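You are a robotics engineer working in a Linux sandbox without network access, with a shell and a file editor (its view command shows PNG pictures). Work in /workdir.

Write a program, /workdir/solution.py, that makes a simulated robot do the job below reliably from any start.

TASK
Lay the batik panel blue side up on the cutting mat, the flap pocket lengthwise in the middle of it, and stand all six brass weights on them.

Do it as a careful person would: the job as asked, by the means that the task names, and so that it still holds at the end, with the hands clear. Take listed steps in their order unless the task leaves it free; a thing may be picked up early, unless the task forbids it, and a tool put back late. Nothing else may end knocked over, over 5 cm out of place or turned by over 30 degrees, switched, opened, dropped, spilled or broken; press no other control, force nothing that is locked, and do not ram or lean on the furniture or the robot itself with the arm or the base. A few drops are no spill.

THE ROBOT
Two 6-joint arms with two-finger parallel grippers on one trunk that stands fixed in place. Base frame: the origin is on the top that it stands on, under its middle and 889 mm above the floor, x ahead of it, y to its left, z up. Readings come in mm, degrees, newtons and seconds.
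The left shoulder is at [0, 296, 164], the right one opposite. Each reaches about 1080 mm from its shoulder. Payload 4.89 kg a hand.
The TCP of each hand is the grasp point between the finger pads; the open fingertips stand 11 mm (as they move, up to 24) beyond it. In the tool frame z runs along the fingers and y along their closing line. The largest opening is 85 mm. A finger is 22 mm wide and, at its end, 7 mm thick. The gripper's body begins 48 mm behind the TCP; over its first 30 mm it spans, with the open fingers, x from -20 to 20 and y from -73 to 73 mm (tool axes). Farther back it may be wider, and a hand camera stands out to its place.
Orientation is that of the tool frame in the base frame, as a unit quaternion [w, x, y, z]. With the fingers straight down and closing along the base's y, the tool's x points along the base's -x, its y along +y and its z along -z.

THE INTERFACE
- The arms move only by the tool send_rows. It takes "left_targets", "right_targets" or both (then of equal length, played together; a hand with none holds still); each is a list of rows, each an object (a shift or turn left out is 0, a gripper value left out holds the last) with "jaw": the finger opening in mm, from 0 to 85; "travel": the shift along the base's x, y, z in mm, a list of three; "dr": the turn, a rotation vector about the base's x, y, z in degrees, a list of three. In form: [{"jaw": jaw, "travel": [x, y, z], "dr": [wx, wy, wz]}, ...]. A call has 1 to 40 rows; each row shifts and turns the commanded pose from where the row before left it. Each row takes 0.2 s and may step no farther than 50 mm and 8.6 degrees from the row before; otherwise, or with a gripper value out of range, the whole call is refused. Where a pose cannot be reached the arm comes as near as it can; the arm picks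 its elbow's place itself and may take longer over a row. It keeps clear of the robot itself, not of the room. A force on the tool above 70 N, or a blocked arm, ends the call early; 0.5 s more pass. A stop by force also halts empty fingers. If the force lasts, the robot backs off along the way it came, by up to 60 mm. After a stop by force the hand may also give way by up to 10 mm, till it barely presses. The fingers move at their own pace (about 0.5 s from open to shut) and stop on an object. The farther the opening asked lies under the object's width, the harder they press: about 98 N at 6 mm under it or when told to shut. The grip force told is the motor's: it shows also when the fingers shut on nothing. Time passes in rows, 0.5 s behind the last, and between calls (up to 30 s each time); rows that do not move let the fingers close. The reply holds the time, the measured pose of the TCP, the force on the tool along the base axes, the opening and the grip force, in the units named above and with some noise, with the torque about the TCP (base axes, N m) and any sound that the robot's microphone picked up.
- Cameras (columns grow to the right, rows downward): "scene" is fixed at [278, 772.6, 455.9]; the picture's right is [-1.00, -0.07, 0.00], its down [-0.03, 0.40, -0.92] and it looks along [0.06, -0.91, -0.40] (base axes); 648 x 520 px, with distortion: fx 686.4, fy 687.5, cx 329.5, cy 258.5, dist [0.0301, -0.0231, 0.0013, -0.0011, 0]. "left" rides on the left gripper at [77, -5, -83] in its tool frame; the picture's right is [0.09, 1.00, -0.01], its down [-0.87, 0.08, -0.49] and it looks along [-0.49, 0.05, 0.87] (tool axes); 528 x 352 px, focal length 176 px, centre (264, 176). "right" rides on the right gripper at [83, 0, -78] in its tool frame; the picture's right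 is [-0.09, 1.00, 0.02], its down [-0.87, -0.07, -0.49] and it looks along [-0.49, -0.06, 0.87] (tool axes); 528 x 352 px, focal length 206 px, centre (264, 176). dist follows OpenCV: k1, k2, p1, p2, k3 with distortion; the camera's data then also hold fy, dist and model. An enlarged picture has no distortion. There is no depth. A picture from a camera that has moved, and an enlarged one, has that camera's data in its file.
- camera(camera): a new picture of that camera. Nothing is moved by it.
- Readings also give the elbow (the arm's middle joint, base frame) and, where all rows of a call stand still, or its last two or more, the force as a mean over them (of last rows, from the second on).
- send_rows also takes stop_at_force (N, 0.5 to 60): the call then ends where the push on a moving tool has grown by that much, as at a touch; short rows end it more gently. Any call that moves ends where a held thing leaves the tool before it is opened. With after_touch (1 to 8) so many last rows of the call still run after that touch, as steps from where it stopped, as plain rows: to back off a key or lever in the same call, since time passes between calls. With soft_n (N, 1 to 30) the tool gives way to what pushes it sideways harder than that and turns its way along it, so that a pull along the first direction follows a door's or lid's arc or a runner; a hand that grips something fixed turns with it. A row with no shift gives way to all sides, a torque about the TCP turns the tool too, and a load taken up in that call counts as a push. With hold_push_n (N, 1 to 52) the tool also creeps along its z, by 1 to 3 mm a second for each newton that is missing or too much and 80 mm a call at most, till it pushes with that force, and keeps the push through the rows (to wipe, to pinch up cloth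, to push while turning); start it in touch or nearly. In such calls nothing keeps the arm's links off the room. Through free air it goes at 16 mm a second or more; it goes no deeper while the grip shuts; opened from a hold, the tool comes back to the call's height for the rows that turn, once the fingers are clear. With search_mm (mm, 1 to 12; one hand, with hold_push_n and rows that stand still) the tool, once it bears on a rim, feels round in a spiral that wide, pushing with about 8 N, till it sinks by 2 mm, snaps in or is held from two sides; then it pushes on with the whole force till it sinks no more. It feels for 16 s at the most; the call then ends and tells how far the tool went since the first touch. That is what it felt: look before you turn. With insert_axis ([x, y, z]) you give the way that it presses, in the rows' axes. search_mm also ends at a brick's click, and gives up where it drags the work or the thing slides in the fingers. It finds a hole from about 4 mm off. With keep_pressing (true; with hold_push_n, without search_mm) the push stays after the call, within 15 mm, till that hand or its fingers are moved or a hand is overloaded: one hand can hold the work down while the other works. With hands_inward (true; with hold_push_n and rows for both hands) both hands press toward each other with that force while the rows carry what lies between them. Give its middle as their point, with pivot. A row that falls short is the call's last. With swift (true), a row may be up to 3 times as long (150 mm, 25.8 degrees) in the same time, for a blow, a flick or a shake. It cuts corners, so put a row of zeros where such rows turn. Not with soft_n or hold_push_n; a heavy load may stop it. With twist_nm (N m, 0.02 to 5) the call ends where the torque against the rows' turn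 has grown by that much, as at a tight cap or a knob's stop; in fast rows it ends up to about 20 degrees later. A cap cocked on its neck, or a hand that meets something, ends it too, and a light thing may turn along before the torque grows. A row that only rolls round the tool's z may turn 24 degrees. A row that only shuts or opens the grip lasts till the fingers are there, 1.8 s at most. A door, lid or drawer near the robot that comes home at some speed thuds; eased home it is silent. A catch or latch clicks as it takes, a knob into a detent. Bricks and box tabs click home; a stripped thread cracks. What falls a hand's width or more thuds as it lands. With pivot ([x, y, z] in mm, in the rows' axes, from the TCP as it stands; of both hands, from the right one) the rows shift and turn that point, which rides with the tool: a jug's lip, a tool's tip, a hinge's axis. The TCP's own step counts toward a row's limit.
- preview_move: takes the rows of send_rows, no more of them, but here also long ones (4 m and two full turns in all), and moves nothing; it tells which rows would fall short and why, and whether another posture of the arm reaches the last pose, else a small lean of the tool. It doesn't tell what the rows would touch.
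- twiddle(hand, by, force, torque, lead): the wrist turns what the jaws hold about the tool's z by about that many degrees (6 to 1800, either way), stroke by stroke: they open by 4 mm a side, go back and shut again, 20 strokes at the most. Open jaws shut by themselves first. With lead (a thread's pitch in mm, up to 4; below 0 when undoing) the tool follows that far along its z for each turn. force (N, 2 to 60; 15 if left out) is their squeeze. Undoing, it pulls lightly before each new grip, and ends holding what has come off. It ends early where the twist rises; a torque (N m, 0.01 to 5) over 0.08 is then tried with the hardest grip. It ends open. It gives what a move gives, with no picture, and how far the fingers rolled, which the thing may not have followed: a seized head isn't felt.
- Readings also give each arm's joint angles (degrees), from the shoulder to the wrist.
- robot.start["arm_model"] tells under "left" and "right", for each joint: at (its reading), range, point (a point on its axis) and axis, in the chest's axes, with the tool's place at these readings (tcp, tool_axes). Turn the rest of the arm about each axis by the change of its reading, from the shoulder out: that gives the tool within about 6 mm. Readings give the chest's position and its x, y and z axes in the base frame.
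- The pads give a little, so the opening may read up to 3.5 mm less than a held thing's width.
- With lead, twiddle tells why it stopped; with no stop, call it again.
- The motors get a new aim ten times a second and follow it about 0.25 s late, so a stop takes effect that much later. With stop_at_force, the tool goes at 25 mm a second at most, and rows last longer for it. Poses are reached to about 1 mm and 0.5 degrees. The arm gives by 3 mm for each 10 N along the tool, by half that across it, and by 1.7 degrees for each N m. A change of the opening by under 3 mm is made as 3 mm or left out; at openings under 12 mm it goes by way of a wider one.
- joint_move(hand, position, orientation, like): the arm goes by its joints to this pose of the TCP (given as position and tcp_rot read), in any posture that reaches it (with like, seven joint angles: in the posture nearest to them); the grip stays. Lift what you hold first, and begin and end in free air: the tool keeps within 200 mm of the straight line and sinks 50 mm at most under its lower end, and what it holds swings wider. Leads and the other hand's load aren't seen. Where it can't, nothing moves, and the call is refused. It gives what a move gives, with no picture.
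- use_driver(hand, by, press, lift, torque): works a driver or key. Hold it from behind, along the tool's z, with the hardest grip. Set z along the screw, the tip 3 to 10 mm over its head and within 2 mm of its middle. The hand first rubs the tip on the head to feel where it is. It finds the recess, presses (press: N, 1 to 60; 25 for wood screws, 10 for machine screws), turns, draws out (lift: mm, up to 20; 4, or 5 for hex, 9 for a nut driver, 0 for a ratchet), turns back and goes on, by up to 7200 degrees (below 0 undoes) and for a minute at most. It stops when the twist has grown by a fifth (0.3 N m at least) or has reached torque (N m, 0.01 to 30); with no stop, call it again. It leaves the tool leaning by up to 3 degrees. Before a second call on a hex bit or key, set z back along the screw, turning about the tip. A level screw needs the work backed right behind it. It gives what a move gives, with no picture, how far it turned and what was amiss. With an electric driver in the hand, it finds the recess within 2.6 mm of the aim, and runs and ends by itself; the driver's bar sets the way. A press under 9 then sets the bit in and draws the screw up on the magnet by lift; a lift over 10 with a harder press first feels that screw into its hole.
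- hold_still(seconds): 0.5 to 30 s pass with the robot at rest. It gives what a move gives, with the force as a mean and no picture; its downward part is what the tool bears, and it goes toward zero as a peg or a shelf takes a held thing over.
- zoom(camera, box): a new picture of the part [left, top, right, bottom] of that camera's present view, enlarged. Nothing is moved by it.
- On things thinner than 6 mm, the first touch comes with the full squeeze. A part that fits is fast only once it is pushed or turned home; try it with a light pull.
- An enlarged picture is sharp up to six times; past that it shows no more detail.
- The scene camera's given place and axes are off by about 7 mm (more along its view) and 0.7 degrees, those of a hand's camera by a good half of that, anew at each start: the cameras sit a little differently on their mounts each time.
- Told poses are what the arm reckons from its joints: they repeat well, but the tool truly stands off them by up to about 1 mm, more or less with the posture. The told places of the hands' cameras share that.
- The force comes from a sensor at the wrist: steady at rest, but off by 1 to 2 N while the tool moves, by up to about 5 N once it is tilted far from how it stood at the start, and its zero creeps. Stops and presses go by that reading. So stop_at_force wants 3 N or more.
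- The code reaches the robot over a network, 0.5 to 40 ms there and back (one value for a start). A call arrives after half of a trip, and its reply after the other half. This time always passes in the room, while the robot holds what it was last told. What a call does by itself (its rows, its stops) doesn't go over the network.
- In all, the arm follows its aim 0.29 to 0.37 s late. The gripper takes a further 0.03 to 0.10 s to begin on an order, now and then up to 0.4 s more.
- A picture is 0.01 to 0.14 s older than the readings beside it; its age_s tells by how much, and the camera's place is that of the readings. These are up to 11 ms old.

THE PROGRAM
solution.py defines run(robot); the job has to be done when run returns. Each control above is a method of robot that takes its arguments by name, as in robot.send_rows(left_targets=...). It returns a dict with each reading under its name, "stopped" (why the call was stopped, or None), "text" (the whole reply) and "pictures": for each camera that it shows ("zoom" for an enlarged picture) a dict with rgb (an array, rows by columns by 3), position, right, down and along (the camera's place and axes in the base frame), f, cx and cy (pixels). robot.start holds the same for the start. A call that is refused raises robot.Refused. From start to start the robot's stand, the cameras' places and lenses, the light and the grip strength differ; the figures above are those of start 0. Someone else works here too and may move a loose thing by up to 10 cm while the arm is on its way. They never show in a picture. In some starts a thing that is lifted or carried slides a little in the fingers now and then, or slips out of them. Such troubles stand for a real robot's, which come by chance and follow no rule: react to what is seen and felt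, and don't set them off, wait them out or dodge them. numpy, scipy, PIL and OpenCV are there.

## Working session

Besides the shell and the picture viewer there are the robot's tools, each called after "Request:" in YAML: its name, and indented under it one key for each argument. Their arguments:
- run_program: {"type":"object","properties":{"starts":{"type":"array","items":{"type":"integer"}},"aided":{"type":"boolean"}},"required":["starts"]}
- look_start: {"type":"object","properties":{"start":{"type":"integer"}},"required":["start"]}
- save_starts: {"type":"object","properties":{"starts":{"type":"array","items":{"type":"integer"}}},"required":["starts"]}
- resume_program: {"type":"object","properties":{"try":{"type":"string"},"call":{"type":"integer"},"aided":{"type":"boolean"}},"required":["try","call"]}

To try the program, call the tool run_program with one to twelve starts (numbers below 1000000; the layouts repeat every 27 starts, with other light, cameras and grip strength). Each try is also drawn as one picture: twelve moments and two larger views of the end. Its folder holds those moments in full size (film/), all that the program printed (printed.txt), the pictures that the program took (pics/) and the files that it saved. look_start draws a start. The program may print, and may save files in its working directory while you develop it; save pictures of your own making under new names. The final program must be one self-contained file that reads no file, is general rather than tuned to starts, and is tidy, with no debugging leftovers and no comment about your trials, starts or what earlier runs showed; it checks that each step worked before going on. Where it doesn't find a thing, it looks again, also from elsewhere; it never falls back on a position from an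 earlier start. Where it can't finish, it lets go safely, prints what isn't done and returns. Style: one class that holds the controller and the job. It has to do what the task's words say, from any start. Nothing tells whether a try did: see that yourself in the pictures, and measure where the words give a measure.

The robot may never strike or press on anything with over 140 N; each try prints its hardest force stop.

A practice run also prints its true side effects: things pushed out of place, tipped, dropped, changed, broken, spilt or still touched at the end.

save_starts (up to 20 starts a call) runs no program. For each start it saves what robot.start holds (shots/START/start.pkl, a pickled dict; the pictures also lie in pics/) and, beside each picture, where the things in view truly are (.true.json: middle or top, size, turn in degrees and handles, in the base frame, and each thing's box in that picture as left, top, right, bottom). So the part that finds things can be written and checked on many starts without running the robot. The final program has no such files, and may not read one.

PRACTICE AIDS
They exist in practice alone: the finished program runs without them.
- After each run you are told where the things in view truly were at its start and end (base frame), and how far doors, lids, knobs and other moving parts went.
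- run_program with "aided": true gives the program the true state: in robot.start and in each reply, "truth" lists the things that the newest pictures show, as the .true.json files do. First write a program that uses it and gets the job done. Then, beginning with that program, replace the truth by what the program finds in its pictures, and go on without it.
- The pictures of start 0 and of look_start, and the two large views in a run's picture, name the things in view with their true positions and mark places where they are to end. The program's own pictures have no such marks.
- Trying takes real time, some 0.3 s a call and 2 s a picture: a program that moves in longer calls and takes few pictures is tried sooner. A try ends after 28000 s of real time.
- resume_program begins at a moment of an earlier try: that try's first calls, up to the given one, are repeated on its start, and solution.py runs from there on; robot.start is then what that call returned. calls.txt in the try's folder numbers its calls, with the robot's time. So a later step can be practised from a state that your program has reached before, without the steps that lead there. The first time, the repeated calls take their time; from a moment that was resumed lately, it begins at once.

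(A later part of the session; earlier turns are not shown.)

```bash
cd /workdir && wc -l solution.py && cat p1.py p2.py p3.py p4.py | cmp - solution.py && ls runs | tail -12 && grep -l "left the tool" runs/037_start*/calls.txt; cat solution.py
```

```text
783 solution.py
031_start4
032_start11
033_start4
034_start11
035_start4
036_start11
037_start14
037_start15
037_start16
037_start20
037_start22
037_start24
"""Lay the batik panel on the mat, centre the flap pocket on it and weight both down.

Lengths are in mm, angles in degrees and forces in N, all in the base frame.
"""
from collections import namedtuple
from itertools import product

import cv2
import numpy as np
from scipy.optimize import least_squares
from scipy.spatial.transform import Rotation

# Pictures are redrawn as plans of the work top: rows run along x, columns along y, 1 mm each.
PLAN_ORIGIN = np.array([0.0, -650.0])
PLAN_XY = np.moveaxis(np.indices((850, 1350)), 0, -1) + PLAN_ORIGIN

# Nominal sizes; the fits find the actual ones.
MAT_SIZE = np.array([410.0, 310.0])
PANEL_SIZE = np.array([338.0, 266.0])
POCKET_SIZE = np.array([390.0, 214.0])
FLAP_SHARE = 0.345
WEIGHT_RADIUS = 20.0
DISC_HEIGHT = 8.0
KNOB_HEIGHT = 24.0
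WEIGHT_COUNT = 6

HANDS = ("left", "right")
MIDDLE_YAW = {"left": -50.0, "right": 50.0}
LEFT_ARM_BASE = (60.0, 420.0)
FINGERTIP = 24.0
STILL = {"travel": [0, 0, 0]}

# A flat thing: its middle, the heading of its length, and its length and width.
# The pocket's heading points from the flap to the closed end.
Flat = namedtuple("Flat", "middle heading size")
# A hand: fingers down, leant about their closing line, then turned about the vertical.
Pose = namedtuple("Pose", "place yaw lean", defaults=[0.0])


# ---------------------------------------------------------------- geometry

def wrap(angle, period=360.0):
    return (angle + period / 2) % period - period / 2


def axes(heading):
    """Rows: the unit vectors along and across a heading."""
    c, s = np.cos(np.radians(heading)), np.sin(np.radians(heading))
    return np.array([[c, s], [-s, c]])


def bearing(vector):
    return np.degrees(np.arctan2(vector[1], vector[0]))


def distance(a, b):
    return float(np.linalg.norm(np.asarray(a)[:2] - np.asarray(b)[:2]))


def at(xy, z):
    return np.array([xy[0], xy[1], z], float)


def attitude(yaw, lean):
    return Rotation.from_euler("ZY", [yaw, 180 + lean], degrees=True)


def rows_between(start, turn, goal, count):
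    """Equal steps from one pose, at which the tool has the given turn, to another."""
    rows = []
    for yaw, lean in np.linspace(start[1:], goal[1:], count + 1)[1:]:
        before, turn = turn, attitude(yaw, lean)
        rows.append({"travel": ((goal.place - start.place) / count).tolist(),
                     "dr": (turn * before.inv()).as_rotvec(degrees=True).tolist()})
    return rows


def to_base(flat, local):
    return flat.middle + np.asarray(local, float) @ axes(flat.heading)


def to_local(flat, xy):
    return (np.asarray(xy, float) - flat.middle) @ axes(flat.heading).T


def corners(flat):
    return to_base(flat, np.array([[-1, -1], [1, -1], [1, 1], [-1, 1]]) * flat.size / 2)


def outside_box(flat, xy):
    """How far points lie outside a rectangle (negative inside)."""
    return (np.abs(to_local(flat, xy)) - flat.size / 2).max(-1)


def outside_pocket(flat, xy):
    """How far points lie outside the pocket: a rectangle with half an ellipse for a flap."""
    local = to_local(flat, xy)
    radii = flat.size * [FLAP_SHARE, 0.5]
    unit = (local + [flat.size[0] / 2 - radii[0], 0]) / radii
    radius = np.linalg.norm(unit, axis=-1)
    oval = (radius - 1) * radius / (np.linalg.norm(unit / radii, axis=-1) + 1e-9)
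    return np.where(unit[..., 0] < 0, oval, outside_box(flat, xy))


# ---------------------------------------------------------------- vision

def project(picture, points):
    rays = np.asarray(points, float) - picture["position"]
    depth = np.maximum(rays @ picture["along"], 1.0)[..., None]
    across = np.stack([rays @ picture["right"], rays @ picture["down"]], -1)
    return picture["f"] * across / depth + [picture["cx"], picture["cy"]]


def plan_of(picture, height):
    """Hue (-60 to 300), saturation and value of the level plane at a height; black if unseen."""
    pixels = (project(picture, np.dstack([PLAN_XY, np.full(PLAN_XY.shape[:2], height)])) - 0.5)
    rgb = cv2.remap(np.float32(picture["rgb"]) / 255, np.float32(np.clip(pixels, -9, 9999)),
                    None, cv2.INTER_LINEAR)
    hue, saturation, value = cv2.split(
        cv2.cvtColor(cv2.GaussianBlur(rgb, (0, 0), 1.0), cv2.COLOR_RGB2HSV))
    return (hue + 60) % 360 - 60, saturation, value


def cell(xy):
    """The row and column of points in a plan."""
    return tuple(np.int32(np.round(xy - PLAN_ORIGIN)).T)


def disc(radius):
    return cv2.getStructuringElement(cv2.MORPH_ELLIPSE, (2 * radius + 1, 2 * radius + 1))


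def patches(mask, least_area):
    """The connected parts of a tidied mask, largest first."""
    mask = cv2.morphologyEx(np.uint8(mask), cv2.MORPH_CLOSE, disc(2))
    mask = cv2.morphologyEx(mask, cv2.MORPH_OPEN, disc(2))
    count, labels, stats, _ = cv2.connectedComponentsWithStats(mask)
    order = sorted(range(1, count), key=lambda k: -stats[k, cv2.CC_STAT_AREA])
    return [labels == k for k in order if stats[k, cv2.CC_STAT_AREA] >= least_area]


def rim(mask):
    contours, _ = cv2.findContours(np.uint8(mask), cv2.RETR_LIST, cv2.CHAIN_APPROX_NONE)
    return np.vstack([c[:, 0, ::-1] for c in contours] + [np.zeros((0, 2))]) + PLAN_ORIGIN


def blue(plan):
    hue, saturation, value = plan
    return (hue > 212) & (hue < 250) & (saturation > 0.5) & (value > 0.08)


def green(plan):
    hue, saturation, value = plan
    return (hue > 105) & (hue < 182) & (saturation > 0.3) & (value > 0.08)


def fit(outside, guess, points):
    """The outline nearest to most of the points, its size held loosely to the guess's."""
    points = points[np.abs(outside(guess, points)) < 18][::2]
    if len(points) < 100:
        return None

    def misfit(p):
        return np.r_[outside(Flat(p[:2], p[2], p[3:]), points), 0.3 * (p[3:] - guess.size)]

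    p = least_squares(misfit, np.r_[guess.middle, guess.heading, guess.size],
                      loss="cauchy", f_scale=3.0).x
    return Flat(p[:2], p[2], p[3:])


def boxes_round(points, size):
    """The rectangles of about this size that hold the points and touch them with two sides."""
    boxes = []
    for heading in range(-90, 90, 2):
        local = points @ axes(heading).T
        low, high = local.min(0), local.max(0)
        sides = np.maximum(high - low, 0.97 * size)
        if all(sides < 1.15 * size):
            boxes += [Flat(np.array(middle) @ axes(heading), heading, sides)
                      for middle in product(*zip(low + sides / 2, high - sides / 2))]
    return boxes


def find_sheet(mask, size, hidden):
    """The rectangle of about this size that a mask shows, not counting its hidden edges."""
    points = np.zeros((0, 2))
    for patch in patches(mask, 250)[:40]:
        edge = rim(patch)
        joined = np.vstack([points, edge[~hidden[cell(edge)]]])
        if len(joined) and boxes_round(joined, size):
            points = joined
    if len(points) < 200:
        return None
    guess = min(boxes_round(points, size),
                key=lambda box: np.minimum(-outside_box(box, points), 15).mean())
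    if np.ptp(to_local(guess, points)[:, 0]) < 0.8 * size[0]:
        return None
    sheet = fit(outside_box, guess, points)
    return sheet if sheet and all(np.abs(sheet.size / size - 1) < 0.2) else None


def find_flap(plan):
    """The mask of the most glowing orange patch."""
    hue, saturation, value = plan
    orange = (hue > -15) & (hue < 30) & (saturation > 0.5)
    seed = np.unravel_index(cv2.blur(saturation * value * orange, (70, 70)).argmax(), hue.shape)
    near = np.linalg.norm(PLAN_XY - PLAN_XY[seed], axis=-1) < 30
    tone = [np.median(channel[near]) for channel in plan]
    alike = (np.abs(hue - tone[0]) < 9) & (saturation > 0.75 * tone[1]) & (value > 0.6 * tone[2])
    alike = cv2.morphologyEx(np.uint8(alike & orange), cv2.MORPH_OPEN, disc(4))
    _, labels = cv2.connectedComponents(alike)
    return (labels == np.median(labels[near])) & (labels > 0)


def find_pocket(plan):
    """The pocket, by its flap and by its edges against panel and mat."""
    flap = find_flap(plan)
    if not 0.6 < flap.sum() / (np.pi / 4 * FLAP_SHARE * POCKET_SIZE.prod()) < 1.4:
        return None
    centroid, edge = PLAN_XY[flap].mean(0), rim(cv2.dilate(np.uint8(flap), disc(4)))
    ground = sum(patches(blue(plan) | green(plan), 2000), np.zeros(flap.shape)) > 0
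    bare = PLAN_XY[::8, ::8][ground[::8, ::8]]
    mouth = (FLAP_SHARE - 0.5) * POCKET_SIZE[0]
    lead = 0.42 * FLAP_SHARE * POCKET_SIZE[0] - mouth

    def trespass(flat):
        """The share of an outline in which panel or mat is seen."""
        return 8 * 8 * np.sum(outside_pocket(flat, bare) < -8) / POCKET_SIZE.prod()

    def misfit(flat):
        off = np.maximum(outside_pocket(flat, edge), to_local(flat, edge)[:, 0] - mouth - 4)
        return np.minimum(np.abs(off), 15).mean() + 40 * trespass(flat)

    pocket = min((Flat(centroid + lead * axes(heading)[0], heading, POCKET_SIZE)
                  for heading in range(-180, 180)), key=misfit)
    points = np.vstack([edge[to_local(pocket, edge)[:, 0] < mouth - 12], rim(ground)])
    for _ in range(2):
        pocket = pocket and fit(outside_pocket, pocket._replace(size=POCKET_SIZE), points)
    return pocket if pocket and trespass(pocket) < 0.04 else None


def find_flats(plan):
    """Mat, panel and pocket by name; None for what the plan does not show."""
    pocket = find_pocket(plan)
    hidden = cv2.dilate(np.uint8(plan[2] < 0.01), disc(8)) > 0
    if pocket:
        hidden |= outside_pocket(pocket, PLAN_XY) < 6
    panel = find_sheet(blue(plan), PANEL_SIZE, hidden)
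    hidden |= cv2.dilate(np.uint8(blue(plan)), disc(7)) > 0
    return {"mat": find_sheet(green(plan), MAT_SIZE, hidden), "panel": panel, "pocket": pocket}


def roundness(plan, radius):
    """For each place, how clearly edges run round it at this radius (1 for a perfect circle)."""
    _, saturation, value = plan
    turns = 0
    for channel in (np.log(value + 0.03), 2 * saturation):
        turns = turns + np.square(np.gradient(channel, axis=0) + 1j * np.gradient(channel, axis=1))
    turns = turns / (np.abs(turns) + 0.025 ** 2)
    rows, columns = np.indices((55, 55)) - 27
    ring = np.exp(-0.5 * np.square(np.hypot(rows, columns) - radius))
    ring = np.complex64(ring / ring.sum() * np.exp(2j * np.arctan2(columns, rows)))
    return (cv2.filter2D(np.float32(turns.real), -1, ring.real.copy())
            + cv2.filter2D(np.float32(turns.imag), -1, ring.imag.copy()))


def find_weights(picture, ground):
    """The places of the round, strongly yellow spots that have a weight's size."""
    plan = plan_of(picture, ground + DISC_HEIGHT)
    hue, saturation, value = plan
    brass = saturation * np.clip((22 - np.abs(hue - 42)) / 4, 0, 1) * (value > 0.06)
    colour = cv2.filter2D(brass, -1, disc(16) / disc(16).sum())
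    shape = np.max([roundness(plan, WEIGHT_RADIUS * k) for k in (0.95, 1.0, 1.05)], 0)
    score = shape * colour
    peak = score == cv2.dilate(score, np.ones((45, 45)))
    return list(PLAN_XY[peak & (shape > 0.58) & (colour > 0.55)])


# ---------------------------------------------------------------- controller and job

class PocketJob:
    """Drives the two arms through the job. The left hand's camera does the looking."""

    # Where the right hand waits: while the cloth is surveyed, and while the weights are fetched.
    ASIDE = Pose([390.0, -470.0, 450.0], 0.0)
    FOLDED = Pose([170.0, -90.0, 600.0], 50.0)
    # Yaw and lean of the left hand for taking a weight, the plainest first.
    GRASPS = [(-90, 0), (-135, 0), (-45, 0), (-60, -15), (-180, 0), (-160, -15), (-60, -28),
              (-170, -25), (-180, -35), (0, 15), (0, 30)]

    def __init__(self, robot):
        self.robot = robot
        self.reading = robot.start
        self.aim, self.turn = {}, {}
        for hand in HANDS:
            self.adopt_reading(hand)
        camera, to_tool = robot.start["pictures"]["left"], self.turn["left"].inv()
        self.lens = dict(camera, rgb=None)
        self.lens["position"] = to_tool.apply(camera["position"] - self.aim["left"].place)
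        for axis in ("right", "down", "along"):
            self.lens[axis] = to_tool.apply(camera[axis])
        self.frame = np.array(camera["rgb"].shape[1::-1])
        self.mount_error = np.zeros(6)
        self.parking = self.ASIDE
        self.wary = True
        self.mat_top = 0.0
        self.mat = self.panel = self.pocket = self.plan = None

    # ------------------------------------------------------------ moving

    def adopt_reading(self, hand):
        """Take the hand's commanded pose from its readings, allowing for the arm's give."""
        turn = Rotation.from_quat(np.roll(self.reading[hand + "_tcp_rot"], -1))
        _, closing, fingers = turn.as_matrix().T
        yaw = MIDDLE_YAW[hand] + wrap(bearing(closing) - 90 - MIDDLE_YAW[hand])
        lean = np.degrees(np.arctan2(-fingers[:2] @ axes(yaw)[0], -fingers[2]))
        give = np.multiply(self.reading[hand + "_ft_force"], [0.15, 0.15, 0.3])
        self.turn[hand] = turn
        self.aim[hand] = Pose(self.reading[hand + "_position"] - give, yaw, lean)

    def gap(self, hand):
        return self.reading[hand + "_finger_gap"]

    def send(self, rows, **options):
        """Play rows for one hand or both; False if the call was stopped."""
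        self.reading = self.robot.send_rows(
            **{hand + "_targets": part for hand, part in rows.items()}, **options)
        return not self.reading["stopped"]

    def move(self, goals, speed=220.0, jaw=None, **options):
        """Move hands together along straight lines; True if they all arrived."""
        count = 1
        for hand, goal in goals.items():
            start = self.aim[hand]
            count = max(count, np.linalg.norm(goal.place - start.place) / (0.2 * speed),
                        np.hypot(goal.yaw - start.yaw, goal.lean - start.lean) / 7.5)
        count = int(np.ceil(count))
        rows = {hand: rows_between(self.aim[hand], self.turn[hand], goal, count)
                for hand, goal in goals.items()}
        if jaw is not None:
            for part in rows.values():
                part[0]["jaw"] = jaw
        whole = all(self.send({hand: part[k:k + 40] for hand, part in rows.items()}, **options)
                    for k in range(0, count, 40))
        arrived = whole
        for hand, goal in goals.items():
            self.adopt_reading(hand)
            miss = np.linalg.norm(self.aim[hand].place - goal.place)
            twist = (self.turn[hand] * attitude(*goal[1:]).inv()).magnitude()
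            if whole and miss < 4 and twist < 0.04:
                self.aim[hand] = goal._replace(place=np.array(goal.place, float))
                self.turn[hand] = attitude(*goal[1:])
            arrived = arrived and miss < 8
        return arrived

    def level(self, hand, z):
        """The hand's present pose at another height."""
< truncated lines 372-500 >
...true["position"][:2] + rays[:, :2] * drop / rays[:, 2:])
            return np.r_[np.ravel(hits - np.mean(hits, 0)), error / [4, 4, 6, 0.3, 0.3, 0.3]]

        self.mount_error = least_squares(misfit, np.zeros(6)).x

    def cloth_has_moved(self):
        """Whether the blue that the hands see close by differs from that of the last survey."""
        for hand in HANDS:
            picture = self.robot.camera(camera=hand)["pictures"][hand]
            without_fingers = picture["rgb"][:int(picture["cy"])]
            plan = plan_of(dict(picture, rgb=without_fingers), self.mat_top)
            near = np.linalg.norm(PLAN_XY - self.aim[hand].place[:2], axis=-1) < 150
            seen = np.minimum(plan[2], self.plan[2]) > 0.08
            changed = near & seen & (blue(plan) != blue(self.plan))
            if cv2.erode(np.uint8(changed), disc(7)).sum() > 60:
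                return True
        return False

    def survey_weights(self):
        """Look on the mat and round it until all weights are found or the viewpoints run out."""
        found = []
        for height, yaw in ((380, -90), (420, -60), (330, -120)):
            for shift in ((0, 0), (-40, -220), (0, 220), (40, -340)):
                xy = to_base(self.mat, shift)
                self.go_above(xy, height, yaw)
                for weight in find_weights(self.picture(xy, (280, 180)), self.mat_top):
                    if all(distance(weight, other) > 30 for other in found):
                        found.append(weight)
                if len(found) >= WEIGHT_COUNT:
                    return found
        return found

    # ------------------------------------------------------------ cloth

    def tips_at(self, xy, height, yaw, lean):
        """The pose with the shut fingertips over a point, at a height above the mat's top."""
        middle = at(xy, self.mat_top + height + 11 * abs(np.sin(np.radians(lean))))
        return Pose(middle - attitude(yaw, lean).apply([0, 0, FINGERTIP]), yaw, lean)

    def work_fingers(self, drifts, opening, push):
        """Bear on cloth and step the jaws to an opening while each hand drifts along."""
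        rows = {}
        for hand, drift in drifts.items():
            steps = np.linspace(self.gap(hand), opening, 7)[1:].tolist()
            travel = (at(drift, 0) / len(steps)).tolist()
            rows[hand] = [STILL] * 3 + [{"jaw": jaw, "travel": travel} for jaw in steps] + [STILL]
        self.send(rows, hold_push_n=push)
        for hand in drifts:
            self.adopt_reading(hand)

    def holds(self, hand):
        return 0.6 < self.gap(hand) < 24 and self.reading[hand + "_finger_force"] > 4

    def pinch(self, hand, push, drift):
        """Gather a fold between the fingers; True if it is held.

        The hand eases off the top before the full squeeze, which would wedge the cloth against it.
        """
        self.work_fingers({hand: drift}, 10, push)
        ease = self.reading[hand + "_position"][2] + 2.5 - self.aim[hand].place[2]
        self.send({hand: [{"travel": [0, 0, float(ease)]}, STILL, STILL, {"jaw": 0}]})
        self.adopt_reading(hand)
        return self.holds(hand)

    def touch_cloth(self, poses, right_opening=45):
        """Set both open hands on cloth, going down through poses(height); True if they touch."""
        self.make_way(poses(120)["left"], jaw=45)
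        self.move({"right": poses(200)["right"]}, jaw=right_opening)
        return (self.move(poses(120)) and self.move(poses(30), 150)
                and not (self.wary and self.cloth_has_moved())
                and self.move(poses(18), 60)
                and all(self.touch_down(hand, self.mat_top + 5) for hand in HANDS))

    def carry(self, goals, speed, **options):
        """Move with a load; True if the hands arrived and still hold it."""
        return self.move(goals, speed, **options) and all(map(self.holds, goals))

    def let_go(self):
        """Lower whatever the hands hold to the work top, open them and draw them up."""
        holding = [hand for hand in HANDS if self.holds(hand)]
        low = self.mat_top + FINGERTIP
        if holding:
            floor = {hand: self.level(hand, min(self.aim[hand].place[2], low + 10))
                     for hand in holding}
            self.move(floor, 25, stop_at_force=6)
            self.set_jaws(holding, 50)
        self.rise(HANDS, low + 60, 80)

    def panel_place(self):
        return Flat(self.mat.middle, self.mat.heading, self.panel.size)

    def pocket_place(self):
        """Where the pocket is to lie: its bulk, not its thin flap, marks its middle."""
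        return Flat(to_base(self.panel, [-0.09 * self.pocket.size[0], 0]), self.panel.heading,
                    self.pocket.size)

    def pull_panel(self, firmness):
        """Draw the panel, and the pocket lying on it, onto the mat by its two leading corners.

        Each corner is gathered along its diagonal, so that the rest of the cloth stays flat. Near
        its shoulder the left hand leans away from it: a tightly bent arm judders as it presses.
        """
        panel, target = self.panel, self.panel_place()
        side, inset = {"left": -1, "right": 1}, {"left": (23, 36), "right": (28, 30)}
        lean = np.interp(distance(corners(panel)[0], LEFT_ARM_BASE), (400, 500), (20, 0))

        def inward(flat, hand, length):
            return length * axes(flat.heading + 90 + 45 * side[hand])[0]

        def poses(flat, height, gathered, left_lean=0.0):
            return {hand: self.tips_at(
                to_base(flat, (flat.size / 2 - inset[hand]) * [side[hand], -1])
                + inward(flat, hand, gathered + 3 * firmness),
                height, flat.heading + 45 * side[hand], left_lean * (hand == "left"))
                for hand in HANDS}

        if (self.touch_cloth(lambda height: poses(panel, height, 0, lean))
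                and self.pinch("right", 8 + firmness, inward(panel, "right", 20))
                and self.pinch("left", 8 + firmness, inward(panel, "left", 20))):
            start = self.aim["left"].place
            beyond = target._replace(middle=to_base(target, [0, -8]))
            arrived = (self.carry(poses(panel, 30, 22, 0.4 * lean), 50)
                       and self.carry(poses(beyond, 30, 22), 90)
                       and self.move(poses(target, 7, 21), 50))
            self.panel = panel._replace(middle=panel.middle + (self.aim["left"].place - start)[:2])
            if arrived:
                self.move(poses(target, 7, 7), 50, jaw=36)
                for hand in HANDS:
                    self.touch_down(hand, self.mat_top + 10)
                self.work_fingers({hand: inward(target, hand, -18) for hand in HANDS}, 60, 4)
        self.let_go()

    def pocket_poses(self, flat, height, inset=57.0):
        """The left jaws across the pocket at its mouth, the right ones along it at its closed end.

        The left wrist leans back as the hands come in line with the arms.
        """
        mouth = to_base(flat, [(FLAP_SHARE - 0.5) * flat.size[0] + 25, 0])
        end = to_base(flat, [flat.size[0] / 2 - inset, 0])
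        lean = np.interp(flat.heading, (-26, -12), (0, -10))
        return {"left": self.tips_at(mouth, height, flat.heading, lean),
                "right": self.tips_at(end, height, flat.heading + 90, 0)}

    def can_slide(self):
        spots = [pose.place[:2] for pose in self.pocket_poses(self.pocket, 0).values()]
        return all(outside_box(flat, spots).max() < -20 for flat in (self.mat, self.panel))

    def slide_panel(self, firmness):
        """Bear on the pocket and slide it and the panel under it over the smooth mat."""
        pocket, target = self.pocket, self.panel_place()
        slid = Flat(to_base(target, to_local(self.panel, pocket.middle)),
                    pocket.heading + target.heading - self.panel.heading, pocket.size)
        if self.touch_cloth(lambda height: self.pocket_poses(pocket, height)):
            self.move({hand: pose._replace(place=at(pose.place, self.aim[hand].place[2]))
                       for hand, pose in self.pocket_poses(slid, 0).items()},
                      40, hold_push_n=6 + 2 * firmness)
        self.let_go()

    def shift_pocket(self, firmness):
        """Lift the pocket by its mouth and its closed end and lay it along the panel's middle.

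        At the closed end one finger pins the pocket while the other, clear of the panel, comes in
        from beyond the edge and turns it up. At the mouth a narrow pinch gathers only the loose
        upper layer; a wider one would take the panel too.
        """
        pocket, target = self.pocket, self.pocket_place()
        beyond = target._replace(middle=to_base(target, [8, 0]))
        inset = 27 + 2 * firmness
        if (self.touch_cloth(lambda height: self.pocket_poses(pocket, height, inset), 66)
                and self.pinch("right", 6 + firmness, -28 * axes(pocket.heading)[0])
                and self.pinch("left", 7 + firmness, (0, 0))
                and self.carry(self.pocket_poses(pocket, 90, 62), 60)
                and self.carry(self.pocket_poses(beyond, 90, 62), 80)):
            self.carry(self.pocket_poses(beyond, 30), 50)
        self.let_go()

    def panel_on_mat(self, margin):
        return outside_box(self.mat, corners(self.panel)).max() < margin

    def pocket_centred(self, margin):
        place = self.pocket_place()
        return (distance(self.pocket.middle, place.middle) < 11 + margin
                and abs(wrap(self.pocket.heading - place.heading)) < 4 + margin / 2)

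    def lay_cloth(self):
        """Bring the panel onto the mat, then the pocket to its middle, looking after each move."""
        firmness = 0
        for attempt in range(10):
            before = self.panel, self.pocket
            self.survey(["mat"], self.mat.middle)
            self.survey(["panel", "pocket"], self.panel.middle + [-30, 15])
            changed = attempt == 0 or any(distance(old.middle, new.middle) > 6 for old, new
                                          in zip(before, (self.panel, self.pocket)))
            firmness = 0 if changed or self.wary else min(firmness + 1, 3)
            self.wary = changed
            if self.panel_on_mat(attempt - 4):
                if self.pocket_centred(attempt):
                    return
                self.shift_pocket(firmness)
            elif self.can_slide():
                self.slide_panel(firmness)
            else:
                self.pull_panel(firmness)
        raise RuntimeError("the cloth would not come to lie in its place")

    # ------------------------------------------------------------ weights

    def knob_at(self, xy, height, yaw, lean):
        """The pose that holds a weight by its knob, its foot at a height above the mat's top."""
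        knob = at(xy, self.mat_top + height + KNOB_HEIGHT)
        return Pose(knob - attitude(yaw, lean).apply([0, 0, 12 + abs(lean) / 8]), yaw, lean)

    def weight_spots(self):
        """Four places on the pocket's body and the panel's two corners beside the flap."""
        spots = [to_base(self.pocket, self.pocket.size * (along, across))
                 for along in (0.02, 0.34) for across in (0.24, -0.24)]
        spots += [to_base(self.panel, (self.panel.size / 2 - 25) * (-1, side)) for side in (1, -1)]
        return spots

    def move_weight(self, xy, spot):
        """Pick up the weight near a point and stand it on a spot; True if all went as felt."""
        for grasp in self.GRASPS:
            way = ((xy, 65), (xy, 0), (xy, 48), (spot, 48), (spot, 0))
            if self.in_reach([self.knob_at(*point, *grasp) for point in way]):
                break
        else:
            return False

        def pose(point, height):
            return {"left": self.knob_at(point, height, *grasp)}

        self.move(pose(xy, 65), jaw=34)
        seen = find_weights(self.picture(xy, (70, 70)), self.mat_top)
        xy = next((weight for weight in seen if distance(weight, xy) < 22), None)
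        if xy is None:
            return False
        self.move(pose(xy, 30), 100)
        if self.touch_down("left", pose(xy, 0)["left"].place[2], 25):
            self.rise(["left"], self.aim["left"].place[2] + 4)
        self.set_jaws(["left"], 0)
        stood = (self.holds("left") and self.gap("left") > 10
                 and self.carry(pose(xy, 48), 100) and self.carry(pose(spot, 48), 150)
                 and self.carry(pose(spot, 18), 100)
                 and self.touch_down("left", pose(spot, -10)["left"].place[2]))
        if stood:
            self.set_jaws(["left"], 34)
        self.let_go()
        self.rise(["left"], pose(xy, 65)["left"].place[2])
        return stood

    def stand_weights(self):
        """Fill the spots, farthest first, looking round anew after a mishap and at the end."""
        self.move({"left": Pose(at(self.mat.middle + [50, 200], 240), -90)})
        self.parking = self.FOLDED
        spots = self.weight_spots()
        for _ in range(10):
            weights = self.survey_weights()
            loose = [w for w in weights if all(distance(w, spot) > 14 for spot in spots)]
            empty = [spot for spot in spots if all(distance(w, spot) > 14 for w in weights)]
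            if not empty:
                return
            if not loose:
                raise RuntimeError(f"could not find {len(empty)} of the weights")
            empty.sort(key=lambda spot: -min(distance(w, spot) for w in loose))
            for spot in empty[:len(loose)]:
                nearest = np.argmin([distance(w, spot) for w in loose])
                if not self.move_weight(loose.pop(nearest), spot):
                    break
        raise RuntimeError("the weights would not all come to stand on the cloth")

    # ------------------------------------------------------------ the job

    def check_pocket(self):
        """Make sure that the pocket has stayed in its place while the weights were set on it."""
        self.go_above(self.mat.middle, 380, -90)
        pocket = find_pocket(plan_of(self.picture(self.mat.middle, (280, 180)), self.mat_top))
        if pocket and distance(pocket.middle, self.pocket.middle) > 20:
            raise RuntimeError("it has shifted under the weights")

    def do(self):
        steps = [("finding the things", self.get_bearings),
                 ("laying panel and pocket", self.lay_cloth),
                 ("standing the weights on them", self.stand_weights),
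                 ("leaving the pocket centred", self.check_pocket)]
        try:
            while steps:
                steps[0][1]()
                steps.pop(0)
        except (RuntimeError, self.robot.Refused) as trouble:
            print(f"Not done: {'; '.join(name for name, _ in steps)} ({trouble}).")
        else:
            print("Done: the panel lies on the mat, the pocket on it, and six weights on them.")
        self.let_go()
        self.rise(HANDS, 200)


def run(robot):
    PocketJob(robot).do()
```

Request:
run_program:
  starts: [18,19,17,21,23,25,26,41]

```text
start 18: the program ran to its end; ended at 293 s after 203 calls; force stops 0; side effects: none; picture: runs/038_start18/film.png
truly, at the start (base frame, mm): batik panel middle [498.0, 265.0, -9.0], its own corners [[366.0, 432.0, -9.0], [301.0, 169.0, -9.0], [637.0, 101.0, -9.0], [697.0, 357.0, -9.0]], 100% lying open; flap pocket middle [451.0, 281.0, -5.0], its own corners [[380.0, 466.0, -8.0], [262.0, 341.0, -8.0], [484.0, 114.0, -6.0], [620.0, 258.0, -5.0]], 100% lying open; brass pattern weight middle [183.0, -249.0, 9.0], turned -32.0 degrees; brass pattern weight middle [235.0, -258.0, 9.0], turned -100.0 degrees; brass pattern weight middle [288.0, -267.0, 9.0], turned -100.0 degrees; brass pattern weight middle [340.0, -277.0, 9.0], turned -100.0 degrees; brass pattern weight middle [392.0, -286.0, 9.0], turned -100.0 degrees; brass pattern weight middle [444.0, -295.0, 9.0], turned -100.0 degrees; green cutting mat middle [404.0, -68.0, -8.0], turned -100.0 degrees; small spray bottle middle [316.0, -491.0, 103.0], turned -134.0 degrees; wooden weight tray middle [314.0, -272.0, -5.0], turned -100.0 degrees
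truly, at the end (base frame, mm): batik panel middle [404.0, -67.0, -5.0], its own corners [[260.0, 90.0, -5.0], [218.0, -177.0, -4.0], [554.0, -221.0, -3.0], [596.0, 39.0, -5.0]], 100% lying open; flap pocket middle [406.0, -67.0, -1.0], its own corners [[242.0, 42.0, -3.0], [218.0, -127.0, 0.0], [530.0, -185.0, -2.0], [558.0, 11.0, -2.0]], 100% lying open; brass pattern weight middle [249.0, -153.0, 12.0], turned -32.0 degrees; brass pattern weight middle [280.0, 62.0, 12.0], turned -99.0 degrees; brass pattern weight middle [384.0, -9.0, 14.0], turned -99.0 degrees; brass pattern weight middle [369.0, -112.0, 14.0], turned -100.0 degrees; brass pattern weight middle [496.0, -129.0, 14.0], turned -99.0 degrees; brass pattern weight middle [509.0, -28.0, 14.0], turned -100.0 degrees; green cutting mat middle [404.0, -68.0, -8.0], turned -100.0 degrees; wooden weight tray middle [314.0, -272.0, -5.0], turned -100.0 degrees; small spray bottle middle [316.0, -491.0, 103.0], turned -134.0 degrees
Done: the panel lies on the mat, the pocket on it, and six weights on them.

start 19: the program ran to its end; ended at 272 s after 179 calls; force stops 0; side effects: none; picture: runs/038_start19/film.png
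truly, at the start (base frame, mm): batik panel middle [451.0, 269.0, -8.0], its own corners [[291.0, 409.0, -8.0], [274.0, 138.0, -8.0], [618.0, 133.0, -8.0], [631.0, 395.0, -8.0]], 100% lying open; flap pocket middle [402.0, 276.0, -5.0], its own corners [[299.0, 445.0, -8.0], [206.0, 302.0, -8.0], [464.0, 117.0, -6.0], [573.0, 284.0, -5.0]], 100% lying open; brass pattern weight middle [234.0, -293.0, 9.0], turned -23.0 degrees; brass pattern weight middle [287.0, -293.0, 9.0], turned -90.0 degrees; brass pattern weight middle [340.0, -293.0, 9.0], turned -90.0 degrees; brass pattern weight middle [393.0, -292.0, 9.0], turned -90.0 degrees; brass pattern weight middle [446.0, -292.0, 9.0], turned -90.0 degrees; brass pattern weight middle [499.0, -292.0, 9.0], turned -90.0 degrees; green cutting mat middle [409.0, -60.0, -8.0], turned -91.0 degrees; small spray bottle middle [356.0, -491.0, 103.0], turned -172.0 degrees; wooden weight tray middle [366.0, -293.0, -5.0], turned -90.0 degrees
truly, at the end (base frame, mm): batik panel middle [414.0, -67.0, -4.0], its own corners [[253.0, 71.0, -4.0], [241.0, -198.0, 0.0], [582.0, -201.0, -1.0], [592.0, 61.0, -4.0]], 100% lying open; flap pocket middle [419.0, -68.0, -1.0], its own corners [[244.0, 24.0, -3.0], [239.0, -147.0, 2.0], [555.0, -171.0, 1.0], [562.0, 27.0, -1.0]], 100% lying open; brass pattern weight middle [270.0, -173.0, 12.0], turned -23.0 degrees; brass pattern weight middle [277.0, 45.0, 12.0], turned -90.0 degrees; brass pattern weight middle [388.0, -118.0, 14.0], turned -90.0 degrees; brass pattern weight middle [391.0, -12.0, 14.0], turned -90.0 degrees; brass pattern weight middle [516.0, -123.0, 14.0], turned -89.0 degrees; brass pattern weight middle [520.0, -18.0, 14.0], turned -91.0 degrees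; green cutting mat middle [409.0, -60.0, -8.0], turned -91.0 degrees; wooden weight tray middle [366.0, -293.0, -5.0], turned -90.0 degrees; small spray bottle middle [356.0, -491.0, 103.0], turned -172.0 degrees
Done: the panel lies on the mat, the pocket on it, and six weights on them.

start 17: the program ran to its end; ended at 308 s after 205 calls; force stops 0; side effects: none; picture: runs/038_start17/film.png
truly, at the start (base frame, mm): batik panel middle [425.0, 300.0, -1.0], its own corners [[273.0, 448.0, -1.0], [242.0, 179.0, -1.0], [584.0, 155.0, -1.0], [611.0, 416.0, -1.0]], 100% lying open; flap pocket middle [377.0, 310.0, 2.0], its own corners [[283.0, 484.0, -1.0], [182.0, 345.0, -1.0], [431.0, 147.0, 1.0], [548.0, 308.0, 2.0]], 100% lying open; brass pattern weight middle [179.0, -251.0, 16.0], turned 75.0 degrees; brass pattern weight middle [232.0, -253.0, 16.0], turned -93.0 degrees; brass pattern weight middle [285.0, -256.0, 16.0], turned -93.0 degrees; brass pattern weight middle [337.0, -258.0, 16.0], turned -93.0 degrees; brass pattern weight middle [390.0, -261.0, 16.0], turned -93.0 degrees; brass pattern weight middle [443.0, -263.0, 16.0], turned -93.0 degrees; green cutting mat middle [361.0, -39.0, -1.0], turned -93.0 degrees; small spray bottle middle [348.0, -448.0, 110.0], turned 154.0 degrees; wooden weight tray middle [311.0, -257.0, 2.0], turned -93.0 degrees
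truly, at the end (base frame, mm): batik panel middle [365.0, -45.0, 3.0], its own corners [[207.0, 97.0, 3.0], [189.0, -173.0, 4.0], [528.0, -183.0, 4.0], [546.0, 79.0, 3.0]], 100% lying open; flap pocket middle [367.0, -46.0, 6.0], its own corners [[192.0, 48.0, 5.0], [185.0, -124.0, 7.0], [501.0, -151.0, 9.0], [510.0, 47.0, 6.0]], 100% lying open; brass pattern weight middle [218.0, -145.0, 19.0], turned 75.0 degrees; brass pattern weight middle [229.0, 72.0, 19.0], turned -97.0 degrees; brass pattern weight middle [337.0, -92.0, 21.0], turned -94.0 degrees; brass pattern weight middle [342.0, 12.0, 21.0], turned -93.0 degrees; brass pattern weight middle [464.0, -98.0, 21.0], turned -94.0 degrees; brass pattern weight middle [469.0, 7.0, 21.0], turned -94.0 degrees; green cutting mat middle [361.0, -39.0, -1.0], turned -93.0 degrees; wooden weight tray middle [311.0, -257.0, 2.0], turned -93.0 degrees; small spray bottle middle [348.0, -448.0, 110.0], turned 154.0 degrees
Done: the panel lies on the mat, the pocket on it, and six weights on them.

start 21: the program ran to its end; ended at 309 s after 199 calls; force stops 0; side effects: none; picture: runs/038_start21/film.png
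truly, at the start (base frame, mm): batik panel middle [521.0, 258.0, -5.0], its own corners [[393.0, 427.0, -5.0], [322.0, 165.0, -5.0], [658.0, 91.0, -5.0], [723.0, 346.0, -5.0]], 100% lying open; flap pocket middle [475.0, 275.0, -1.0], its own corners [[408.0, 461.0, -5.0], [288.0, 339.0, -5.0], [504.0, 107.0, -3.0], [644.0, 248.0, -1.0]], 100% lying open; brass pattern weight middle [197.0, -250.0, 12.0], turned -19.0 degrees; brass pattern weight middle [249.0, -260.0, 12.0], turned -101.0 degrees; brass pattern weight middle [301.0, -270.0, 12.0], turned -101.0 degrees; brass pattern weight middle [353.0, -281.0, 12.0], turned -101.0 degrees; brass pattern weight middle [405.0, -291.0, 12.0], turned -101.0 degrees; brass pattern weight middle [457.0, -301.0, 12.0], turned -101.0 degrees; green cutting mat middle [408.0, -67.0, -4.0], turned -101.0 degrees; small spray bottle middle [265.0, -455.0, 106.0], turned -135.0 degrees; wooden weight tray middle [327.0, -276.0, -1.0], turned -101.0 degrees
truly, at the end (base frame, mm): batik panel middle [414.0, -71.0, -1.0], its own corners [[279.0, 94.0, -1.0], [220.0, -170.0, 0.0], [554.0, -233.0, -1.0], [611.0, 24.0, -1.0]], 100% lying open; flap pocket middle [417.0, -71.0, 2.0], its own corners [[260.0, 49.0, 1.0], [225.0, -119.0, 3.0], [533.0, -196.0, 4.0], [573.0, -2.0, 2.0]], 100% lying open; brass pattern weight middle [253.0, -146.0, 16.0], turned -20.0 degrees; brass pattern weight middle [298.0, 65.0, 16.0], turned -102.0 degrees; brass pattern weight middle [378.0, -114.0, 17.0], turned -103.0 degrees; brass pattern weight middle [401.0, -12.0, 18.0], turned -103.0 degrees; brass pattern weight middle [504.0, -141.0, 17.0], turned -101.0 degrees; brass pattern weight middle [526.0, -38.0, 18.0], turned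 -101.0 degrees; green cutting mat middle [408.0, -67.0, -4.0], turned -101.0 degrees; wooden weight tray middle [327.0, -276.0, -1.0], turned -101.0 degrees; small spray bottle middle [265.0, -455.0, 106.0], turned -135.0 degrees
truly, parts that move: iron heat dial turns from 0 (shut) to 270 (open) degrees: 270 at the start, 270 to 270 on the way, 270 at the end
Done: the panel lies on the mat, the pocket on it, and six weights on them.

start 23: the program ran to its end; ended at 287 s after 185 calls; force stops 0; side effects: none; picture: runs/038_start23/film.png
truly, at the start (base frame, mm): batik panel middle [464.0, 236.0, -6.0], its own corners [[317.0, 390.0, -6.0], [276.0, 122.0, -6.0], [618.0, 86.0, -6.0], [654.0, 346.0, -6.0]], 100% lying open; flap pocket middle [416.0, 248.0, -2.0], its own corners [[328.0, 425.0, -5.0], [222.0, 290.0, -5.0], [464.0, 84.0, -3.0], [586.0, 241.0, -2.0]], 100% lying open; brass pattern weight middle [198.0, -305.0, 12.0], turned 78.0 degrees; brass pattern weight middle [251.0, -309.0, 12.0], turned -95.0 degrees; brass pattern weight middle [304.0, -314.0, 12.0], turned -95.0 degrees; brass pattern weight middle [357.0, -318.0, 12.0], turned -95.0 degrees; brass pattern weight middle [409.0, -322.0, 12.0], turned -95.0 degrees; brass pattern weight middle [462.0, -327.0, 12.0], turned -95.0 degrees; green cutting mat middle [388.0, -100.0, -5.0], turned -95.0 degrees; small spray bottle middle [298.0, -511.0, 106.0], turned 133.0 degrees; wooden weight tray middle [330.0, -316.0, -2.0], turned -95.0 degrees
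truly, at the end (base frame, mm): batik panel middle [391.0, -102.0, -1.0], its own corners [[235.0, 43.0, -2.0], [215.0, -225.0, 0.0], [552.0, -243.0, 0.0], [574.0, 18.0, -2.0]], 100% lying open; flap pocket middle [397.0, -101.0, 2.0], its own corners [[224.0, -5.0, 0.0], [214.0, -176.0, 4.0], [529.0, -209.0, 5.0], [542.0, -11.0, 1.0]], 100% lying open; brass pattern weight middle [247.0, -203.0, 15.0], turned 78.0 degrees; brass pattern weight middle [260.0, 13.0, 15.0], turned -95.0 degrees; brass pattern weight middle [363.0, -153.0, 17.0], turned -94.0 degrees; brass pattern weight middle [371.0, -47.0, 17.0], turned -94.0 degrees; brass pattern weight middle [490.0, -162.0, 17.0], turned -94.0 degrees; brass pattern weight middle [498.0, -57.0, 17.0], turned -93.0 degrees; green cutting mat middle [388.0, -100.0, -5.0], turned -95.0 degrees; wooden weight tray middle [330.0, -316.0, -2.0], turned -95.0 degrees; small spray bottle middle [298.0, -511.0, 106.0], turned 133.0 degrees
truly, parts that move: iron heat dial turns from 0 (shut) to 270 (open) degrees: 270 at the start, 270 to 270 on the way, 270 at the end
Done: the panel lies on the mat, the pocket on it, and six weights on them.

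start 25: the program ran to its end; ended at 286 s after 194 calls; force stops 0; side effects: none; picture: runs/038_start25/film.png
truly, at the start (base frame, mm): batik panel middle [505.0, 263.0, -7.0], its own corners [[370.0, 427.0, -7.0], [309.0, 163.0, -7.0], [647.0, 101.0, -7.0], [703.0, 358.0, -7.0]], 100% lying open; flap pocket middle [458.0, 278.0, -3.0], its own corners [[384.0, 462.0, -7.0], [268.0, 335.0, -7.0], [494.0, 111.0, -5.0], [628.0, 257.0, -3.0]], 100% lying open; brass pattern weight middle [199.0, -256.0, 10.0], turned 113.0 degrees; brass pattern weight middle [251.0, -265.0, 10.0], turned -99.0 degrees; brass pattern weight middle [303.0, -273.0, 10.0], turned -99.0 degrees; brass pattern weight middle [356.0, -282.0, 10.0], turned -99.0 degrees; brass pattern weight middle [408.0, -290.0, 10.0], turned -99.0 degrees; brass pattern weight middle [460.0, -299.0, 10.0], turned -99.0 degrees; green cutting mat middle [411.0, -64.0, -6.0], turned -101.0 degrees; small spray bottle middle [330.0, -461.0, 104.0], turned -66.0 degrees; wooden weight tray middle [329.0, -277.0, -3.0], turned -99.0 degrees
truly, at the end (base frame, mm): batik panel middle [417.0, -68.0, -3.0], its own corners [[285.0, 99.0, -3.0], [222.0, -163.0, -1.0], [556.0, -231.0, -1.0], [616.0, 24.0, -3.0]], 100% lying open; flap pocket middle [418.0, -68.0, 0.0], its own corners [[260.0, 51.0, -2.0], [227.0, -118.0, 1.0], [535.0, -192.0, 3.0], [574.0, 3.0, 0.0]], 100% lying open; brass pattern weight middle [256.0, -145.0, 14.0], turned 122.0 degrees; brass pattern weight middle [302.0, 64.0, 14.0], turned -99.0 degrees; brass pattern weight middle [378.0, -115.0, 16.0], turned -99.0 degrees; brass pattern weight middle [397.0, -13.0, 15.0], turned -99.0 degrees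; brass pattern weight middle [501.0, -138.0, 16.0], turned -99.0 degrees; brass pattern weight middle [520.0, -37.0, 15.0], turned -99.0 degrees; green cutting mat middle [411.0, -64.0, -6.0], turned -101.0 degrees; wooden weight tray middle [329.0, -278.0, -3.0], turned -99.0 degrees; small spray bottle middle [330.0, -461.0, 104.0], turned -66.0 degrees
Done: the panel lies on the mat, the pocket on it, and six weights on them.

start 26: the program ran to its end; ended at 267 s after 179 calls; force stops 0; side effects: none; picture: runs/038_start26/film.png
truly, at the start (base frame, mm): batik panel middle [453.0, 303.0, -2.0], its own corners [[292.0, 442.0, -2.0], [277.0, 171.0, -2.0], [621.0, 168.0, -2.0], [631.0, 431.0, -2.0]], 100% lying open; flap pocket middle [404.0, 310.0, 1.0], its own corners [[299.0, 478.0, -2.0], [207.0, 333.0, -2.0], [468.0, 151.0, 0.0], [575.0, 319.0, 1.0]], 100% lying open; brass pattern weight middle [241.0, -262.0, 15.0], turned -120.0 degrees; brass pattern weight middle [294.0, -261.0, 15.0], turned -89.0 degrees; brass pattern weight middle [347.0, -260.0, 15.0], turned -89.0 degrees; brass pattern weight middle [400.0, -259.0, 15.0], turned -89.0 degrees; brass pattern weight middle [453.0, -258.0, 15.0], turned -89.0 degrees; brass pattern weight middle [506.0, -258.0, 15.0], turned -89.0 degrees; green cutting mat middle [410.0, -39.0, -1.0], turned -89.0 degrees; small spray bottle middle [441.0, -432.0, 109.0], turned 122.0 degrees; wooden weight tray middle [374.0, -260.0, 2.0], turned -89.0 degrees
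truly, at the end (base frame, mm): batik panel middle [415.0, -42.0, 2.0], its own corners [[247.0, 89.0, 2.0], [252.0, -179.0, 2.0], [589.0, -167.0, 5.0], [586.0, 95.0, 2.0]], 100% lying open; flap pocket middle [416.0, -42.0, 5.0], its own corners [[236.0, 39.0, 4.0], [240.0, -132.0, 8.0], [557.0, -138.0, 6.0], [553.0, 60.0, 5.0]], 100% lying open; brass pattern weight middle [281.0, -156.0, 19.0], turned -121.0 degrees; brass pattern weight middle [275.0, 60.0, 19.0], turned -89.0 degrees; brass pattern weight middle [390.0, -97.0, 20.0], turned -88.0 degrees; brass pattern weight middle [387.0, 7.0, 20.0], turned -88.0 degrees; brass pattern weight middle [516.0, -93.0, 20.0], turned -88.0 degrees; brass pattern weight middle [513.0, 11.0, 20.0], turned -89.0 degrees; green cutting mat middle [410.0, -39.0, -1.0], turned -89.0 degrees; wooden weight tray middle [374.0, -260.0, 2.0], turned -89.0 degrees; small spray bottle middle [441.0, -432.0, 109.0], turned 122.0 degrees
Done: the panel lies on the mat, the pocket on it, and six weights on them.

start 41: the program ran to its end; ended at 281 s after 179 calls; force stops 0; side effects: none; picture: runs/038_start41/film.png
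truly, at the start (base frame, mm): batik panel middle [515.0, 229.0, -7.0], its own corners [[389.0, 400.0, -7.0], [315.0, 139.0, -7.0], [649.0, 60.0, -7.0], [718.0, 314.0, -7.0]], 100% lying open; flap pocket middle [469.0, 246.0, -4.0], its own corners [[404.0, 433.0, -7.0], [283.0, 313.0, -7.0], [496.0, 78.0, -5.0], [637.0, 217.0, -4.0]], 100% lying open; brass pattern weight middle [183.0, -274.0, 10.0], turned 78.0 degrees; brass pattern weight middle [235.0, -285.0, 10.0], turned -102.0 degrees; brass pattern weight middle [287.0, -296.0, 10.0], turned -102.0 degrees; brass pattern weight middle [339.0, -307.0, 10.0], turned -102.0 degrees; brass pattern weight middle [391.0, -318.0, 10.0], turned -102.0 degrees; brass pattern weight middle [443.0, -329.0, 10.0], turned -102.0 degrees; green cutting mat middle [409.0, -80.0, -6.0], turned -104.0 degrees; small spray bottle middle [267.0, -474.0, 104.0], turned -24.0 degrees; wooden weight tray middle [313.0, -302.0, -3.0], turned -102.0 degrees
truly, at the end (base frame, mm): batik panel middle [411.0, -81.0, -3.0], its own corners [[282.0, 88.0, -3.0], [217.0, -174.0, -2.0], [548.0, -247.0, 0.0], [612.0, 8.0, -3.0]], 100% lying open; flap pocket middle [416.0, -80.0, 0.0], its own corners [[262.0, 44.0, -1.0], [223.0, -123.0, 3.0], [529.0, -208.0, 2.0], [574.0, -15.0, 0.0]], 100% lying open; brass pattern weight middle [253.0, -157.0, 13.0], turned 77.0 degrees; brass pattern weight middle [302.0, 52.0, 14.0], turned -104.0 degrees; brass pattern weight middle [375.0, -128.0, 15.0], turned -103.0 degrees; brass pattern weight middle [399.0, -27.0, 15.0], turned -103.0 degrees; brass pattern weight middle [498.0, -157.0, 16.0], turned -102.0 degrees; brass pattern weight middle [521.0, -55.0, 15.0], turned -103.0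 degrees; green cutting mat middle [409.0, -80.0, -6.0], turned -104.0 degrees; wooden weight tray middle [313.0, -302.0, -3.0], turned -102.0 degrees; small spray bottle middle [267.0, -474.0, 104.0], turned -24.0 degrees
truly, parts that move: iron heat dial turns from 0 (shut) to 270 (open) degrees: 270 at the start, 270 to 270 on the way, 270 at the end
Done: the panel lies on the mat, the pocket on it, and six weights on them.
```

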